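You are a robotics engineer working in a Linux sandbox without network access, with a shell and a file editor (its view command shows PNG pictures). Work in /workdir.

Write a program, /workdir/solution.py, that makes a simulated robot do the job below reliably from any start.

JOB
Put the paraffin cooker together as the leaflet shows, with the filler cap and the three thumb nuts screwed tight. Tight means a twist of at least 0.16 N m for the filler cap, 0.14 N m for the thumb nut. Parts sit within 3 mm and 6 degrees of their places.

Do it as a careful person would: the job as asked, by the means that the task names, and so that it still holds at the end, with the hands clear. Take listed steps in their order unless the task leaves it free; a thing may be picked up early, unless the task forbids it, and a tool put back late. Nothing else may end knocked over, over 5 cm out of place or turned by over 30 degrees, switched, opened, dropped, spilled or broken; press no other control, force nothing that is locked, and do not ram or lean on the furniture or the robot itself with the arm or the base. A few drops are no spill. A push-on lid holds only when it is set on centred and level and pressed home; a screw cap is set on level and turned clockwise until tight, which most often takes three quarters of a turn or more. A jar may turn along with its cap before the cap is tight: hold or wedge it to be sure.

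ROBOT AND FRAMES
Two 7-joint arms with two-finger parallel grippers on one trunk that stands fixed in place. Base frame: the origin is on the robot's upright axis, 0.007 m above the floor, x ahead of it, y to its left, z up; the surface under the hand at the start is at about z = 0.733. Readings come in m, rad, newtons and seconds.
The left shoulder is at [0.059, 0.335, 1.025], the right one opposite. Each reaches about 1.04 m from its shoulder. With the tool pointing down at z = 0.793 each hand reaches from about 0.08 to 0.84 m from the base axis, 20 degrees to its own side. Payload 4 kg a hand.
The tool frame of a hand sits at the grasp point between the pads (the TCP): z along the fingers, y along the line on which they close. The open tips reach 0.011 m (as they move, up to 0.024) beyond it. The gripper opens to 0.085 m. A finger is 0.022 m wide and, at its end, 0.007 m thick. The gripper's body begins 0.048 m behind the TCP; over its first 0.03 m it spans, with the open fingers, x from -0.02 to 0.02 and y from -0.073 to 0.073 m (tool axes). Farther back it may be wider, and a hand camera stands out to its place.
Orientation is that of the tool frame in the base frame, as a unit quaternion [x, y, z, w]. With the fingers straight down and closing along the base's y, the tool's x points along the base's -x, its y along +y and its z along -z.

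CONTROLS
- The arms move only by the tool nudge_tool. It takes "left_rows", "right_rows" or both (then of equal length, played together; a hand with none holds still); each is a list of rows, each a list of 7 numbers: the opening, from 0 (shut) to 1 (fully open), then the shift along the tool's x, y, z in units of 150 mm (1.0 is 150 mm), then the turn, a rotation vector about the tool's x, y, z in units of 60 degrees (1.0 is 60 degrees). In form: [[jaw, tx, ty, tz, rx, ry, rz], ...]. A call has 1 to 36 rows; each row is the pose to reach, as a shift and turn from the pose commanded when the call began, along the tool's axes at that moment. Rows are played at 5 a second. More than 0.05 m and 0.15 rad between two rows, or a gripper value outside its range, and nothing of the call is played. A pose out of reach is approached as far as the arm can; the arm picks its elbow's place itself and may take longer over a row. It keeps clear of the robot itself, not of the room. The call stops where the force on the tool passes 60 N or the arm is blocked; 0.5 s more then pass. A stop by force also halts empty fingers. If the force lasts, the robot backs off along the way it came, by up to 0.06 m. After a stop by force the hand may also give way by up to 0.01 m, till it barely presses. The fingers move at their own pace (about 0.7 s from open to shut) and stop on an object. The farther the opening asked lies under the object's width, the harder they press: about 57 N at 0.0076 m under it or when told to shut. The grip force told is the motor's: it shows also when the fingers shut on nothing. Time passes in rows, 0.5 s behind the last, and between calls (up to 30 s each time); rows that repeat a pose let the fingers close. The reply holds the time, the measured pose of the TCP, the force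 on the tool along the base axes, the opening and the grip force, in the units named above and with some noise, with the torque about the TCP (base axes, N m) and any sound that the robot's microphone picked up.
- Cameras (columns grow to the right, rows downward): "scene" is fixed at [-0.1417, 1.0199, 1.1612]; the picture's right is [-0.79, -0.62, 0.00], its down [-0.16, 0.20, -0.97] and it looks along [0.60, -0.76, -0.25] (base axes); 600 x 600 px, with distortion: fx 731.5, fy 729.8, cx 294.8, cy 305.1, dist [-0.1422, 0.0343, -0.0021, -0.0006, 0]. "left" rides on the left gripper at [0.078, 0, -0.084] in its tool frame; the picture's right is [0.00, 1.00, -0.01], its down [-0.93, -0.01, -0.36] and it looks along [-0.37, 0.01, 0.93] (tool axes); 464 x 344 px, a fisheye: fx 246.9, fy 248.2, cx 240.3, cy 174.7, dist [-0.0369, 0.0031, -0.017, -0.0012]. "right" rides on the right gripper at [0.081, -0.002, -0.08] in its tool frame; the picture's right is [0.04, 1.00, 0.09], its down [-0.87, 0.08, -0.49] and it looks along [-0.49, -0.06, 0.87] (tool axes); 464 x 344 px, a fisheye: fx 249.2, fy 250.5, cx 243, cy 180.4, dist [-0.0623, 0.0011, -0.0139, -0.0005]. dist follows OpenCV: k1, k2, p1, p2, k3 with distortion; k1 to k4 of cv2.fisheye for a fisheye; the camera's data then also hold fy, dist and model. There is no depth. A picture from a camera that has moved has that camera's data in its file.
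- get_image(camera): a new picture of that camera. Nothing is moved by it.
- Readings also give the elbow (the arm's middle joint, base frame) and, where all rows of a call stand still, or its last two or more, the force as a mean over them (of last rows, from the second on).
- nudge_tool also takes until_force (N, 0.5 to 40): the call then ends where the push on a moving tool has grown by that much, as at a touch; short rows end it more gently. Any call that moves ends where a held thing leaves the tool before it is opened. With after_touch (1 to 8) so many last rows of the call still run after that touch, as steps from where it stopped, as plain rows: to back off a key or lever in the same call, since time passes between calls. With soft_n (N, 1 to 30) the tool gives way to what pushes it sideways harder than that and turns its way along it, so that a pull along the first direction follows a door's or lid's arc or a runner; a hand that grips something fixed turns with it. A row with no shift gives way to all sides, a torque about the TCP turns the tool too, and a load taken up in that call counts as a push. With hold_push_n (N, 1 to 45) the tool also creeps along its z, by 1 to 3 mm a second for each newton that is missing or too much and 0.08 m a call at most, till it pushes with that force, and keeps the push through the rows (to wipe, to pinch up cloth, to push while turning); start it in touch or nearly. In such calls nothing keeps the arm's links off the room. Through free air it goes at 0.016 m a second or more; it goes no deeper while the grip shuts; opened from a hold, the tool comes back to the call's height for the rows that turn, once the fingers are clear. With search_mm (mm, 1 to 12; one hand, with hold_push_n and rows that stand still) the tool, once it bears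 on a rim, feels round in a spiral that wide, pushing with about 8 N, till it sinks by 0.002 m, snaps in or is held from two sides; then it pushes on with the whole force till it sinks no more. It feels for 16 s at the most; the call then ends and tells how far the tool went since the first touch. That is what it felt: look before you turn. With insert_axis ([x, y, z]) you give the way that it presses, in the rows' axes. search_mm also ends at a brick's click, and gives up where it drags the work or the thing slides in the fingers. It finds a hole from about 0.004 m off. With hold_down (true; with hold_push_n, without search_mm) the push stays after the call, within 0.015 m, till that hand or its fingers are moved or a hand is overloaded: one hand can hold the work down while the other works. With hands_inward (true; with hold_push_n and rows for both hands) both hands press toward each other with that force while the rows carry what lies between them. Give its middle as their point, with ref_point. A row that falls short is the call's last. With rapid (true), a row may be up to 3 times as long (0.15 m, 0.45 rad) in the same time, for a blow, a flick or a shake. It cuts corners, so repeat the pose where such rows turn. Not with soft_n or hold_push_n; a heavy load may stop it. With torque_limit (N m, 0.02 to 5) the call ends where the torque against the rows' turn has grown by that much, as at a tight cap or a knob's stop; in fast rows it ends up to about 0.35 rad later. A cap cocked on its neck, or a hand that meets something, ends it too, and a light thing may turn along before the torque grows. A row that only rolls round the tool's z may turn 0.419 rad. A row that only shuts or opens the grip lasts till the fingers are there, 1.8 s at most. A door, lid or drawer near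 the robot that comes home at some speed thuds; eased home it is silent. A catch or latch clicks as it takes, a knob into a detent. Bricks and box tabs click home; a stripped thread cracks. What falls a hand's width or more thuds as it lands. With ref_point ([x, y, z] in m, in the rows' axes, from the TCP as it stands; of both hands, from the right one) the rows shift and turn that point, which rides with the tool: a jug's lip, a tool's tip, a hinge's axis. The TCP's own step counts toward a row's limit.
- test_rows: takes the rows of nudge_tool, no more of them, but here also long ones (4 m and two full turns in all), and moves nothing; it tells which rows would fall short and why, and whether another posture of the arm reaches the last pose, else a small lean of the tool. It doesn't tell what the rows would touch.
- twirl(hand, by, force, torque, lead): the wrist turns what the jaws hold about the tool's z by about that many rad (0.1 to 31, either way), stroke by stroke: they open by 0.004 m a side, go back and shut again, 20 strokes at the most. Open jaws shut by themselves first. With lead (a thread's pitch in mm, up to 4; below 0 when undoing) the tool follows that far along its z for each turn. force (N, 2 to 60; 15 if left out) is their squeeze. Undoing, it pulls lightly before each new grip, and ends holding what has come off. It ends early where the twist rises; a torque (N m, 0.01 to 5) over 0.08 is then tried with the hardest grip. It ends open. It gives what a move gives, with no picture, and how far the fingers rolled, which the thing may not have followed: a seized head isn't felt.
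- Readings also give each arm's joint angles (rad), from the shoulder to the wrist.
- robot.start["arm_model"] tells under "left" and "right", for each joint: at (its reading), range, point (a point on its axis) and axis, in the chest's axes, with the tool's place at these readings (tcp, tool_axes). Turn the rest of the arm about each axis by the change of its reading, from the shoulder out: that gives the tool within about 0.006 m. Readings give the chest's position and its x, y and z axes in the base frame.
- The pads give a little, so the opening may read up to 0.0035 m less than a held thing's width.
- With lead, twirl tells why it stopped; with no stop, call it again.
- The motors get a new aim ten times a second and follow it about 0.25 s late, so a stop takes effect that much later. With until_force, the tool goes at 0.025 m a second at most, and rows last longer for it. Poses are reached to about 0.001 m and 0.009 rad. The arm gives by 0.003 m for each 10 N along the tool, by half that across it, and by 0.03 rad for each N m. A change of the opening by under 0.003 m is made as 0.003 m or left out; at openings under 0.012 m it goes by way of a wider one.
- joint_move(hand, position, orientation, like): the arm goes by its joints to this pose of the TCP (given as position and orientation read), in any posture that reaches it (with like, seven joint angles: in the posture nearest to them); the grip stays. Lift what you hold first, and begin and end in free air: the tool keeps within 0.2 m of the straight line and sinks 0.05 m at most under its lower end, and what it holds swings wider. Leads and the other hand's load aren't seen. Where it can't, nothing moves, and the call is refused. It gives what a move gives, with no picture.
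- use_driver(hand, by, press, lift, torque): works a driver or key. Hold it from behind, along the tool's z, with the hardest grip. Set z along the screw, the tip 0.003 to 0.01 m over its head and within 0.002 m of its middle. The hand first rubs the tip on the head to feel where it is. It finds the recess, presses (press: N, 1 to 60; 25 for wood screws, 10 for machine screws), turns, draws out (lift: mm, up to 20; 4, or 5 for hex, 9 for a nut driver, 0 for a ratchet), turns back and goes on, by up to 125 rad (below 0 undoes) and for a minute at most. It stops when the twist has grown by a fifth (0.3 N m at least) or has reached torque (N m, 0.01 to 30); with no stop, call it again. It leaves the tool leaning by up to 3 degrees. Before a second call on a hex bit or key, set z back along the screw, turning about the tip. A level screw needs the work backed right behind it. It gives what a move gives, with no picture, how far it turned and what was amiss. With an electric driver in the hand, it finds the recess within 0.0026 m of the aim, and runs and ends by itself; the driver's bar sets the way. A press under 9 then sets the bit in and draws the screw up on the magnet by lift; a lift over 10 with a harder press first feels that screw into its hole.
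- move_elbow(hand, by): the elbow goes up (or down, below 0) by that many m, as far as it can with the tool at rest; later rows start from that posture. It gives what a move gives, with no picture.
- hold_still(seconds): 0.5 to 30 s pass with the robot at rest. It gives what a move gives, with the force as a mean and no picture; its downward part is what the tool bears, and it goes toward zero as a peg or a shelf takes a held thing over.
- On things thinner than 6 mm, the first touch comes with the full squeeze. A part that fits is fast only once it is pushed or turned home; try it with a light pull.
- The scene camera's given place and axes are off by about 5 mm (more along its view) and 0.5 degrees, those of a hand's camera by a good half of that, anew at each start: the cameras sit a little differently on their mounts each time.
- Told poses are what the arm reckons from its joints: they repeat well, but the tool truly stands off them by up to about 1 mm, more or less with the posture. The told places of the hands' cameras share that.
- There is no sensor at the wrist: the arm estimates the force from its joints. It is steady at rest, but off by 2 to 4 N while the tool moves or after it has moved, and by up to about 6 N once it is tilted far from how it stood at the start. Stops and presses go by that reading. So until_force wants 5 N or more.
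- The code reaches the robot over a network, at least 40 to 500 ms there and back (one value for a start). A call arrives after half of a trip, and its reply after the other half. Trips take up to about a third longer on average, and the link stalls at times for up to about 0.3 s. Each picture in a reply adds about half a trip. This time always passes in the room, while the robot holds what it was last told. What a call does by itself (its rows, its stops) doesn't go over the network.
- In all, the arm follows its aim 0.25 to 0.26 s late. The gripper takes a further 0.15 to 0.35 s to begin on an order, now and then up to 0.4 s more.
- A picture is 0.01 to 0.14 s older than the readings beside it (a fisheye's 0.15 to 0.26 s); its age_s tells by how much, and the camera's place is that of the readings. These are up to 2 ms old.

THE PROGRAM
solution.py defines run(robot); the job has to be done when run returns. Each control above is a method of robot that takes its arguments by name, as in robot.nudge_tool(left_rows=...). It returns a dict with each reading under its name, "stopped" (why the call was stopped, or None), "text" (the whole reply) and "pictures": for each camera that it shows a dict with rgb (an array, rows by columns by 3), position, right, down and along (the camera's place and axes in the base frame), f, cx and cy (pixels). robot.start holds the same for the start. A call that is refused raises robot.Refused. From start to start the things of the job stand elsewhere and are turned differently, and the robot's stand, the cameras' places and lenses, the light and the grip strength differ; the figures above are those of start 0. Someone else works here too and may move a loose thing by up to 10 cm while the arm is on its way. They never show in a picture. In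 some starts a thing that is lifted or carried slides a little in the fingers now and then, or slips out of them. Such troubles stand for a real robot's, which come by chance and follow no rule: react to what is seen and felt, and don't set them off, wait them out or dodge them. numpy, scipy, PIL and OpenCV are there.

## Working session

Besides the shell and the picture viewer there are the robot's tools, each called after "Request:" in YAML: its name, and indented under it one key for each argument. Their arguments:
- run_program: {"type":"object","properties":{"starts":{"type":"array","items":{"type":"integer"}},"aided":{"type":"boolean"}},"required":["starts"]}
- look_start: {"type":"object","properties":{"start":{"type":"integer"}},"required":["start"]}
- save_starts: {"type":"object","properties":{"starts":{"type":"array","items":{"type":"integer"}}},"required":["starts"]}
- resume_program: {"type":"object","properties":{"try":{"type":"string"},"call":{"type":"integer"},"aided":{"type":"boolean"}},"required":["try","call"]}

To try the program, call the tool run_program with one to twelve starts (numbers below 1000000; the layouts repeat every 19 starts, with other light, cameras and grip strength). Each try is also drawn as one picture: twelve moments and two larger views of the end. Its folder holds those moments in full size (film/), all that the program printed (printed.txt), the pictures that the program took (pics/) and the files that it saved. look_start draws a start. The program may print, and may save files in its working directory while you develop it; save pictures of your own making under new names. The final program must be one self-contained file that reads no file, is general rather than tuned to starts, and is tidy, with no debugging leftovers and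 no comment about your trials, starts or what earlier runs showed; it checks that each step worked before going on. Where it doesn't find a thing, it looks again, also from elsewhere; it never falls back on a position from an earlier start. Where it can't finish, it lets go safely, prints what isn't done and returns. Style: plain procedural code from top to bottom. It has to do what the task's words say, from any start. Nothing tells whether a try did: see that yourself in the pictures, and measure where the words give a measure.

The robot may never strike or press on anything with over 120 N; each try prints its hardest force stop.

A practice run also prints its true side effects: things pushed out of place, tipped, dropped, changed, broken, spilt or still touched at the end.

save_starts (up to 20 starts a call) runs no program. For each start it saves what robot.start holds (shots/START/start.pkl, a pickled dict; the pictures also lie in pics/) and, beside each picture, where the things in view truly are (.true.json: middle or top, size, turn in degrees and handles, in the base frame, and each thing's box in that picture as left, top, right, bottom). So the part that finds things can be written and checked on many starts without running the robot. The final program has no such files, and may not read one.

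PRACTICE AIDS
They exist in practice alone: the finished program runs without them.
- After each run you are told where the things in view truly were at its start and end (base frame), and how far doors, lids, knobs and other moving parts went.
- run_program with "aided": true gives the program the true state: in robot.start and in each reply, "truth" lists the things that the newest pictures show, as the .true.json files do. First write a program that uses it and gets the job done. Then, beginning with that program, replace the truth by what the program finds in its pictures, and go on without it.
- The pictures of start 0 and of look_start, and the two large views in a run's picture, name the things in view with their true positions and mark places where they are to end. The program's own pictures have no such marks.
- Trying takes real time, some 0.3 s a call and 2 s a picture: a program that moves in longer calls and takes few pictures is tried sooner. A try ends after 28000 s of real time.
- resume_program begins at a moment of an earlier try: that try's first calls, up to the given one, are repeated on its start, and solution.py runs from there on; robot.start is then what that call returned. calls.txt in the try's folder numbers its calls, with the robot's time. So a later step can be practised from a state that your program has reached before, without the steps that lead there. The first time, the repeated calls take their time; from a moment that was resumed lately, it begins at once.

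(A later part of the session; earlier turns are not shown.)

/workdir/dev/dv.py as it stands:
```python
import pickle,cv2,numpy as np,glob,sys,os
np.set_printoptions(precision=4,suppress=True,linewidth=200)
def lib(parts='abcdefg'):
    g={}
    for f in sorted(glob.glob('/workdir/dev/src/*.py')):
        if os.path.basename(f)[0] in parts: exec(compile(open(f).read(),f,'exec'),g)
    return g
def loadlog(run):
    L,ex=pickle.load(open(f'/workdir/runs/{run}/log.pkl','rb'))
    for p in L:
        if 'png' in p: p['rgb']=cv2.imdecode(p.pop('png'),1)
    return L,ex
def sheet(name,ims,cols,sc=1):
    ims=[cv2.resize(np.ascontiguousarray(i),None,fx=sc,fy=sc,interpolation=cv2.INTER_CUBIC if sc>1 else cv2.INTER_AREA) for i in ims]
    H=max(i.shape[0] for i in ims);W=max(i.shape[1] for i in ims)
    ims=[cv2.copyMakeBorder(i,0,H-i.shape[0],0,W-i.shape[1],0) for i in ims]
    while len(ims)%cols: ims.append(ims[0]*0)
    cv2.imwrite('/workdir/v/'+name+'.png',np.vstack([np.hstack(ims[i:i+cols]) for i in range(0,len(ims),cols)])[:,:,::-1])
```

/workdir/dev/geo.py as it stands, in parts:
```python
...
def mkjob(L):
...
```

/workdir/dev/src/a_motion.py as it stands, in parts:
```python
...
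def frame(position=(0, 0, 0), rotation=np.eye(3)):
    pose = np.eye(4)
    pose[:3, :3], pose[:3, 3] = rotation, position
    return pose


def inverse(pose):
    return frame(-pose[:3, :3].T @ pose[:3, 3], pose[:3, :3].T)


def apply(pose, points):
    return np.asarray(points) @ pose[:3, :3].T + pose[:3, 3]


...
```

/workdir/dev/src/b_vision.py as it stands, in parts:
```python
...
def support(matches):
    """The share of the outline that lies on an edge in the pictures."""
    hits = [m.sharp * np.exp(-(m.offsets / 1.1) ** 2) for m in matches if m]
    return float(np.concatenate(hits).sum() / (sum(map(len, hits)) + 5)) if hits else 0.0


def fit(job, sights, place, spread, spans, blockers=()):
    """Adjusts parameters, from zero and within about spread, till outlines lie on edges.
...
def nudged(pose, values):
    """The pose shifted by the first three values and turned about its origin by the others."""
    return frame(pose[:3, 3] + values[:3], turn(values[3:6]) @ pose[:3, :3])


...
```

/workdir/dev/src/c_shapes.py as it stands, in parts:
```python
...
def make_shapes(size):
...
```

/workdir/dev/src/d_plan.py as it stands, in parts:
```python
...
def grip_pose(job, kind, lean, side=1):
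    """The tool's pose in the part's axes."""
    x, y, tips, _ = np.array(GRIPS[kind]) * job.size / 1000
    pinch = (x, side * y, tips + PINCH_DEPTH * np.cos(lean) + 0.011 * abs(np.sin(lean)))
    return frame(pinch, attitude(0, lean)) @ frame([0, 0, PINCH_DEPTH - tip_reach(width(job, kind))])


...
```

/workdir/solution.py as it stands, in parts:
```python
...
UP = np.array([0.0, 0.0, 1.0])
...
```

```bash
cd /workdir/dev; grep -n -A32 -E "^== (chimney|wide)" ../runs/007_start1/dbg.txt | cut -c1-170 | grep -v err | head -70; python - <<'E'
from dv import *
L,ex=loadlog('007_start1')
I=[i for i,p in enumerate(L) if p['tag'] in('chimney','wide sleeve')]; print(I)
sheet('a',[L[i]['rgb'] for i in I[2:7]+I[9:14]],5,0.8)
E
```

```text
206:== wide sleeve right [ 0.     -0.     -0.5236] [-0.0009 -0.001  -0.2996] plan s 0.3
207-  part 63 [ 1.  -0.3  1.8  0.  -0.   0. ] [0.57, 0.6]
208-  down r t 348.8 p [0.6057, -0.6032, 0.8536] F [0.1, -1.7, 0.8] [0.15, 0.06, 0.08] w 0.0168 0.2 
209-  down r t 350.4 p [0.6062, -0.6031, 0.8416] F [-0.4, -0.4, 0.1] [-0.11, -0.09, 0.0] w 0.0168 0.1 
211-  part [ 0.1 -0.4  0.2  0.   0.  -0. ] [0.43, 0.68, 0.63]
212-  shut r t 352.3 p [0.6062, -0.6032, 0.8417] F [-0.4, -0.5, 0.1] [-0.1, -0.11, 0.01] w 0.0035 52.2 
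213-  inhand [-0.2  0.4 -0.3  0.1  0.1 -0.1]
214-  lift r t 353.9 p [0.6064, -0.6031, 0.8673] F [1.2, -0.6, -1.0] [-0.06, 0.24, 0.05] w 0.0035 52.0 
215-  held 66 [ 0.7  0.1 -0.6] [ 0.2 -0.1  0. ] 0.76
216-  held 66 [ 0.5 -0.  -0. ] [ 0.2 -0.   0. ] 0.76
217-  over r t 359.6 p [0.5303, -0.109, 1.0284] F [0.6, -0.4, -1.0] [-0.07, 0.21, 0.0] w 0.0035 52.4 
218-  held 67 [ 0.1  0.  -0.1] [-0.2 -0.   0. ] 0.7
219-  held 67 [ 0.1  0.  -0. ] [-0.1 -0.   0. ] 0.7
220-  tank 67 [ 0.4 -0.2  0.6  0.   0.  -0. ] 0.69 648
221-  tank 68 [-0.2 -0.  -0.7  0.   0.  -0. ] 0.68 647
225-  in r t 367.3 p [0.5306, -0.1092, 0.932] F [-0.6, -0.4, 0.8] [-0.06, 0.0, 0.1] w 0.0035 52.3 
226-  at [-0.2  0.1 30.5 -0.1 -0.   0.1]
227-  in r t 368.7 p [0.5306, -0.1093, 0.9129] F [-0.7, 0.1, 0.5] [-0.21, -0.35, 0.03] w 0.0035 52.5 
228-  at [-0.1 -0.2 11.4 -0.2 -0.1  0.1]
229-  in r t 371.5 p [0.531, -0.1096, 0.902] F [0.4, -2.1, 0.0] [0.09, 0.07, 0.03] w 0.0035 52.4 {'stopped': "stopped in row 8 (right hand): the force on the tool changed
230-  at [ 0.4 -0.1  0.7  0.1  0.  -0.4]
231-  push r t 373.7 p [0.5312, -0.1095, 0.902] F [-3.4, -4.1, 13.4] [-0.02, -0.01, 0.01] w 0.0035 52.0 
232-  at [ 0.7  0.4  0.9  0.4  0.  -0.4]
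233-  open r t 375.8 p [0.5312, -0.1095, 0.902] F [2.2, -1.6, -1.2] [0.07, 0.22, 0.04] w 0.0101 0.2 
234-  tank 69 [0.1 0.3 0.1 0.  0.  0.2] 0.62 1216
235:== chimney right [ 0.0521 -0.2954  0.1745] [ 0.2386 -0.1817  0.9244] plan s 0.3
236-  part 70 [ 1.5 -0.4  3.   0.   0.   0. ] [0.63, 0.65]
237-  down r t 385.7 p [0.7134, -0.4041, 0.8657] F [-1.3, -0.6, 0.4] [-0.08, -0.05, 0.11] w 0.0168 0.0 
238-  down r t 387.3 p [0.7125, -0.4038, 0.8542] F [0.3, -1.0, -0.7] [0.0, -0.04, 0.03] w 0.0168 0.0 
240-  part [ 0.2 -0.3 -0.1  0.   0.  -0. ] [0.54, 0.69, 0.62]
241-  shut r t 389.1 p [0.7122, -0.4039, 0.8544] F [-0.5, -0.7, -0.6] [-0.05, -0.01, 0.13] w 0.0035 52.7 
242-  inhand [-0.2  0.8  0.4 -0.1 -0.3  0. ]
243-  lift r t 390.8 p [0.7127, -0.4039, 0.8798] F [-0.3, 0.3, -3.0] [-0.33, -0.13, 0.18] w 0.0039 52.4 
244-  held 73 [-2.4 -0.6  2.7] [-1.   0.1 -0. ] 0.26
245-  held 73 [-0.3 -0.4 -0. ] [ 0.3 -0.  -0. ] 0.21
246-  over r t 395.2 p [0.5906, -0.1054, 1.0462] F [0.6, -1.0, -3.0] [-0.17, -0.05, -0.08] w 0.0039 53.3 
247-  held 74 [-0.5 -0.5 -0.4] [ 0.5 -0.5 -0. ] 0.24
248-  held 74 [-0.3 -0.3 -0. ] [ 0.6 -0.3 -0. ] 0.21
249-  tank 74 [ 0.4 -0.3 -0.2 -0.   0.   0.2] 0.45 849
250-  tank 75 [ 0.   0.   0.1 -0.   0.  -0.1] 0.5 939
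254-  in r t 402.8 p [0.5915, -0.104, 0.9484] F [-1.6, 0.3, -1.9] [0.06, -0.15, -0.07] w 0.0027 52.2 
255-  at [-0.5  0.6 29.   0.2  0.  -0. ]
256-  in r t 404.3 p [0.5942, -0.1055, 0.934] F [1.4, 0.7, 2.0] [-0.09, -0.19, -0.12] w 0.0027 52.2 
257-  at [ 2.9 -1.4 14.1 -0.1 -0.4 -0.1]
258-  in r t 406.3 p [0.5924, -0.1039, 0.9285] F [-0.4, -0.2, 0.2] [0.25, 0.02, 0.05] w 0.0027 52.0 {'stopped': "stopped in row 7 (right hand): the force on the tool chan
259-  at [ 0.6  1.1  9.2  0.5 -0.2  0.1]
260-  open r t 407.9 p [0.5916, -0.1049, 0.9275] F [0.2, -0.9, 0.6] [-0.12, 0.26, 0.01] w 0.0101 0.1 
261-  tank 76 [-1.6 -2.6  0.6  0.   0.   0. ] 0.57 1243
262-== spreader right [ 0.     -0.     -0.1745] [-0.0009 -0.001   0.5782] plan s 0.1
263-  part 77 [ 1.1 -0.   1.5  0.  -0.   0. ] [0.82, 0.76]
264-  down r t 419.4 p [0.4625, -0.3921, 0.8009] F [0.1, -0.7, -0.2] [-0.04, 0.02, 0.1] w 0.0281 0.1 
265-  down r t 421.0 p [0.4617, -0.3916, 0.7905] F [0.5, -0.8, 0.6] [0.1, -0.03, 0.09] w 0.0281 0.0 
267-  part [ 0.  -0.  -0.1  0.  -0.   0. ] [0.82, 0.76, 0.72]
[63, 64, 65, 66, 67, 68, 69, 70, 71, 72, 73, 74, 75, 76]
```

View /workdir/v/a.png

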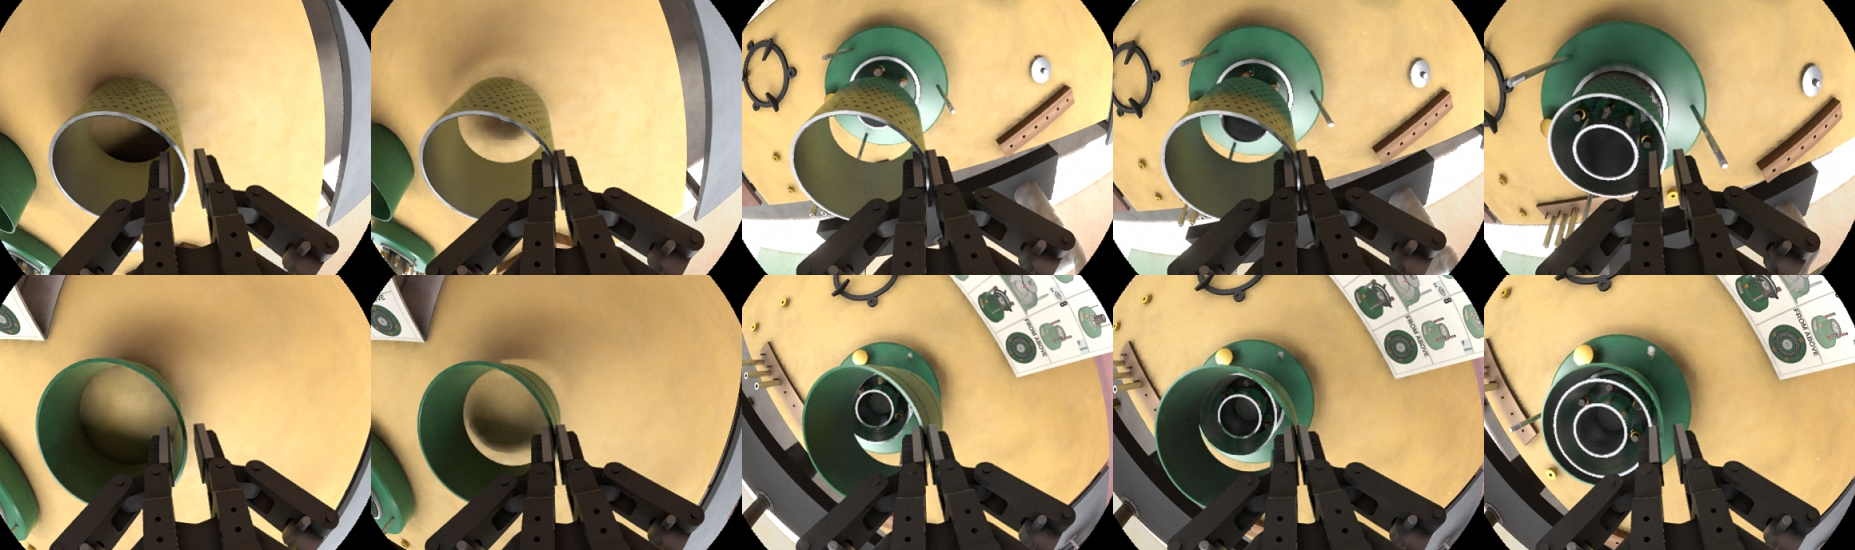

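```bash
cd /workdir/dev; cat > h1.py <<'E'
from geo import *
L,ex=loadlog('007_start1'); job=mkjob(L); vars(job).update(ex); job.shapes=make_shapes(job.size)
rng=np.random.default_rng(0)
for i in (72,73,74,75):
    view=job.views[i]; hand='right'; back=inverse(job.mount[hand]@job.fix[hand]); pivot=frame([0,0,0.018]); R=[]
    for side in (1,-1):
        P0=inverse(grip_pose(job,'chimney',0.3,side))
        if P0[1,3]>0: continue
        for k in range(40):
            v0=rng.normal(size=6)*[.002,0,.002,.04,.04,.1]
            at=lambda v: nudged(pivot,v+v0)@inverse(pivot)@P0
            v,m=fit(job,[(view,job.shapes['chimney'])],lambda v,*_:back@at(v),[.001,.0005,.003,.05,.05,.1],(10,7,5,3,2,1.5))
            R.append((support(m),v+v0,at(v)))
    R.sort(key=lambda r:-r[0]); print(i,[round(r[0],2) for r in R[:40:3]]); D=inverse(P0)@R[0][2]; print('  foot',D[:3,3]*1e3,'top',apply(D,0.085*UP)*1e3,'axis',np.degrees(D[:2,2]))
E
python h1.py
```

```text
72 [0.68, 0.68, 0.68, 0.67, 0.67, 0.67, 0.67, 0.49, 0.48, 0.47, 0.46, 0.46, 0.44, 0.4]
  foot [ 0.0131 -1.2546 -0.2331] top [ 0.302  -0.9815 84.766 ] axis [0.1948 0.1841]
73 [0.79, 0.78, 0.78, 0.78, 0.78, 0.68, 0.68, 0.68, 0.36, 0.26, 0.24, 0.21, 0.16, 0.11]
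  foot [ -4.3645 -11.1183  -8.0927] top [-1.3803 -0.1692 76.1463] axis [2.0115 7.3804]
74 [0.3, 0.23, 0.23, 0.22, 0.21, 0.2, 0.2, 0.19, 0.18, 0.18, 0.16, 0.13, 0.13, 0.09]
  foot [-1.1285 12.7074  9.5808] top [-1.5284 -0.2966 93.5792] axis [-0.2696 -8.7656]
75 [0.7, 0.7, 0.69, 0.68, 0.65, 0.64, 0.63, 0.58, 0.54, 0.52, 0.44, 0.38, 0.17, 0.15]
  foot [-9.2286 -4.4038 -4.3562] top [-3.3176  0.2362 80.311 ] axis [3.9844 3.1277]
```

```bash
cd /workdir/dev; grep -E "shut|held|inhand|==" ../runs/007_start1/dbg.txt | sed -E 's/ t .* w / w /' | awk '/==/{print $2,$3; n=0} /shut|inhand/{print} /held/{n++; if(n==1||n==3)print}' | paste -sd' ' | sed -E 's/ +/ /g; s/(cap|wick|narrow|wide|chimney|spreader|spacer|stand|nut) /\n\1 /g'; cat ../runs/007_start1/printed.txt | head; ls ../runs/007_start1; head -c 1500 ../runs/010_start1/calls.txt
```

```text
cap right shut r w 0.0285 57.0 inhand [ 0.1 -0.3 1.5 0.2 -0. 0.1] held 9 [-0.3 -0.3 -1.2] [-1.2 1.8 -0. ] 0.71 held 10 [-0.9 -0.2 -0.3] [-0.8 2.6 0. ] 0.72 
wick left shut l w 0.0125 56.6 inhand [ 0. -0.4 -0.8 -0. -0. -0.2] held 17 [-0.5 0. 0.7] [ 0.5 -0.3 0. ] 0.53 held 18 [-0.3 -0.1 0.3] [ 0.3 -0.4 0. ] 0.38 
wick left shut l w 0.0129 56.6 inhand [ 0.2 -0.2 0. 0.1 0. 0.3] held 24 [-0.4 -0.3 0.4] [-2. -0.5 -0. ] 0.45 held 25 [-0.5 -0.2 0.6] [-1.6 0.3 0. ] 0.41 
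wick right shut r w 0.0129 56.7 inhand [-0.2 -0.4 -0.3 0.1 0.4 -0.1] held 31 [-0.6 0.1 0.6] [ 0.4 -0.1 -0. ] 0.5 held 32 [-0.4 0. 0.4] [ 0.1 -0.3 -0. ] 0.45 
wick right shut r w 0.0125 56.5 inhand [-0.1 0.4 -0.1 -0.2 -0.1 -0.1] held 38 [-0.2 -0.1 0.5] [-0.4 -0.3 0. ] 0.52 held 39 [-0.4 -0. 0.7] [-0.5 -0.3 -0. ] 0.43 
wick right shut r w 0.0125 56.6 inhand [-0.1 0.3 0.6 0.1 0. -0.3] held 45 [-0. -0.3 0.2] [-0.8 -0.7 -0. ] 0.56 held 46 [ 0.1 -0.3 0.1] [-1. -0.7 -0. ] 0.5 
wick right shut r w 0.0129 56.4 inhand [-0.4 -0. 0.7 0.1 -0.3 0. ] held 52 [0.1 0. 0.3] [ 0.2 -0.6 0. ] 0.54 held 53 [-0.1 0.1 0.4] [ 0.2 -0.7 0. ] 0.46 
narrow sleeve shut r w 0.0538 56.4 inhand [ 0.3 0.7 -1.3 0. -0.1 0.3] held 59 [-0. -0.1 0.2] [0.1 0. 0. ] 0.77 held 60 [ 0.1 -0.1 0.1] [-0. -0.3 -0. ] 0.76 
wide sleeve shut r w 0.0035 52.2 inhand [-0.2 0.4 -0.3 0.1 0.1 -0.1] held 66 [ 0.7 0.1 -0.6] [ 0.2 -0.1 0. ] 0.76 held 67 [ 0.1 0. -0.1] [-0.2 -0. 0. ] 0.7 
chimney right shut r w 0.0035 52.7 inhand [-0.2 0.8 0.4 -0.1 -0.3 0. ] held 73 [-2.4 -0.6 2.7] [-1. 0.1 -0. ] 0.26 held 74 [-0.5 -0.5 -0.4] [ 0.5 -0.5 -0. ] 0.24 
spreader right shut r w 0.0144 56.4 inhand [ 0.3 0.4 0.8 0. -0.2 -0.4] held 80 [-0.1 -0.1 -0.8] [-0.1 1.1 -0. ] 0.68 held 81 [-0.1 -0.2 -0.4] [ 0.1 0.7 -0. ] 0.65 
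spacer left shut l w 0.0144 56.4 inhand [-0.4 1.1 1. -0.4 -0.4 0. ] held 87 [ 0.6 0.1 -0.7] [-0.6 -0.2 0. ] 0.76 held 88 [ 0.5 0.1 -0.6] [-0.5 -0.3 0. ] 0.74 
spacer right shut r w 0.0137 56.7 inhand [ 0.9 0.2 -0.1 -0.1 0.5 -0.2] held 94 [ 0.6 -0.3 -0.6] [-0.4 -0.1 0. ] 0.78 held 95 [ 0.6 -0.2 -0.6] [-0.4 -0.4 0. ] 0.75 
spacer right shut r w 0.0137 57.0 inhand [-0.4 -0.9 -0.1 0.6 -0.2 -0.3] held 101 [ 0.2 -1.1 -0.3] [-0.7 -0.5 -0. ] 0.55 held 102 [ 1.6 -1. -2. ] [-0.4 -0.1 -0. ] 0.63 
stand left shut l w 0.0059 55.4 inhand [ 0.4 0.2 -0.4 0. -0. -0.2] held 108 [-0.3 -0.2 0.4] [-0.1 0.2 0. ] 0.74 held 109 [-0.1 -0.2 0.2] [-0. 0.1 -0. ] 0.73 
nut left shut l w 0.023 56.9 inhand [-0.8 -0.1 -0.2 0.1 -0. 0.3] held 115 [-0.6 -0.1 0.7] [-0.1 -1.6 -0. ] 0.75 held 116 [-0.6 -0.1 0.8] [-0.3 -1.9 -0. ] 0.78 
nut right shut r w 0.023 56.5 inhand [-0.2 0. -0.4 0.2 -0. 0.2] held 123 [-0.2 -0. 0.2] [-0.1 -0.5 -0. ] 0.6 held 124 [-0. -0. 0.2] [ 0.4 -1. 0. ] 0.5 
nut right shut r w 0.023 56.1 inhand [ 0.4 -0.3 -0.1 0.1 0.4 -0. ] held 131 [-0.7 -0.1 0.9] [-0.3 -1.3 -0. ] 0.74 held 132 [-0.8 -0. 1.1] [-0.5 -1.3 0. ] 0.77
calls.txt
dbg.txt
film
film.png
log.pkl
pics
printed.txt
solution.py
1 7.7 s joint_move
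2 16.6 s joint_move
3 22.8 s nudge_tool
4 22.9 s get_image
5 27.6 s nudge_tool
6 27.7 s get_image
7 32.4 s nudge_tool
8 32.5 s get_image
9 39.1 s nudge_tool
10 45.2 s nudge_tool
11 45.3 s get_image
12 49.8 s nudge_tool
13 49.9 s get_image
14 54.6 s nudge_tool
15 54.7 s get_image
16 60.2 s nudge_tool
17 65.6 s nudge_tool
18 65.7 s get_image
19 68.2 s nudge_tool
20 68.3 s get_image
21 70.8 s nudge_tool
22 72.5 s nudge_tool
23 72.6 s get_image
24 74.3 s nudge_tool
25 75.9 s nudge_tool
26 76.0 s get_image
27 81.4 s nudge_tool
28 81.5 s get_image
29 83.4 s nudge_tool
30 83.5 s get_image
31 84.4 s nudge_tool
32 85.3 s nudge_tool
33 86.1 s nudge_tool
34 88.9 s nudge_tool
35 91.2 s nudge_tool
36 93.0 s nudge_tool
37 93.2 s get_image
38 95.1 s nudge_tool
39 95.2 s get_image
40 102.1 s nudge_tool
41 109.5 s nudge_tool
42 109.6 s get_image
43 111.7 s nudge_tool
44 111.8 s get_image
45 113.7 s nudge_tool
46 115.3 s nudge_tool
47 115.5 s get_image
48 117.2 s nudge_tool
49 118.8 s nudge_tool
50 118.9 s get_image
51 122.6 s nudge_tool
52 122.8 s get_image
53 124.1 s nudge_tool
54 124.2 s get_image
55 125.2 s nudge_tool
56 126.0 s nudge_tool
57 126.8 s nudge_tool
58 130.3 s nudge_tool
59 132.5 s nudge_tool
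60 134.3 s nudge_tool
61 136.4 s nudge_tool
62 136.5 s get_image
63 140.6 s nudge_tool
64 140.8 s get_image
65 142.9 s nudge_tool
66 143.2 s get_image
67 145.1 s nudge_tool
68 146.8 s nudge_tool
69 146.9 s get_image
70 148.6 s nudge_tool
71 150.2 s nudge_tool
72 150.3 s 
```

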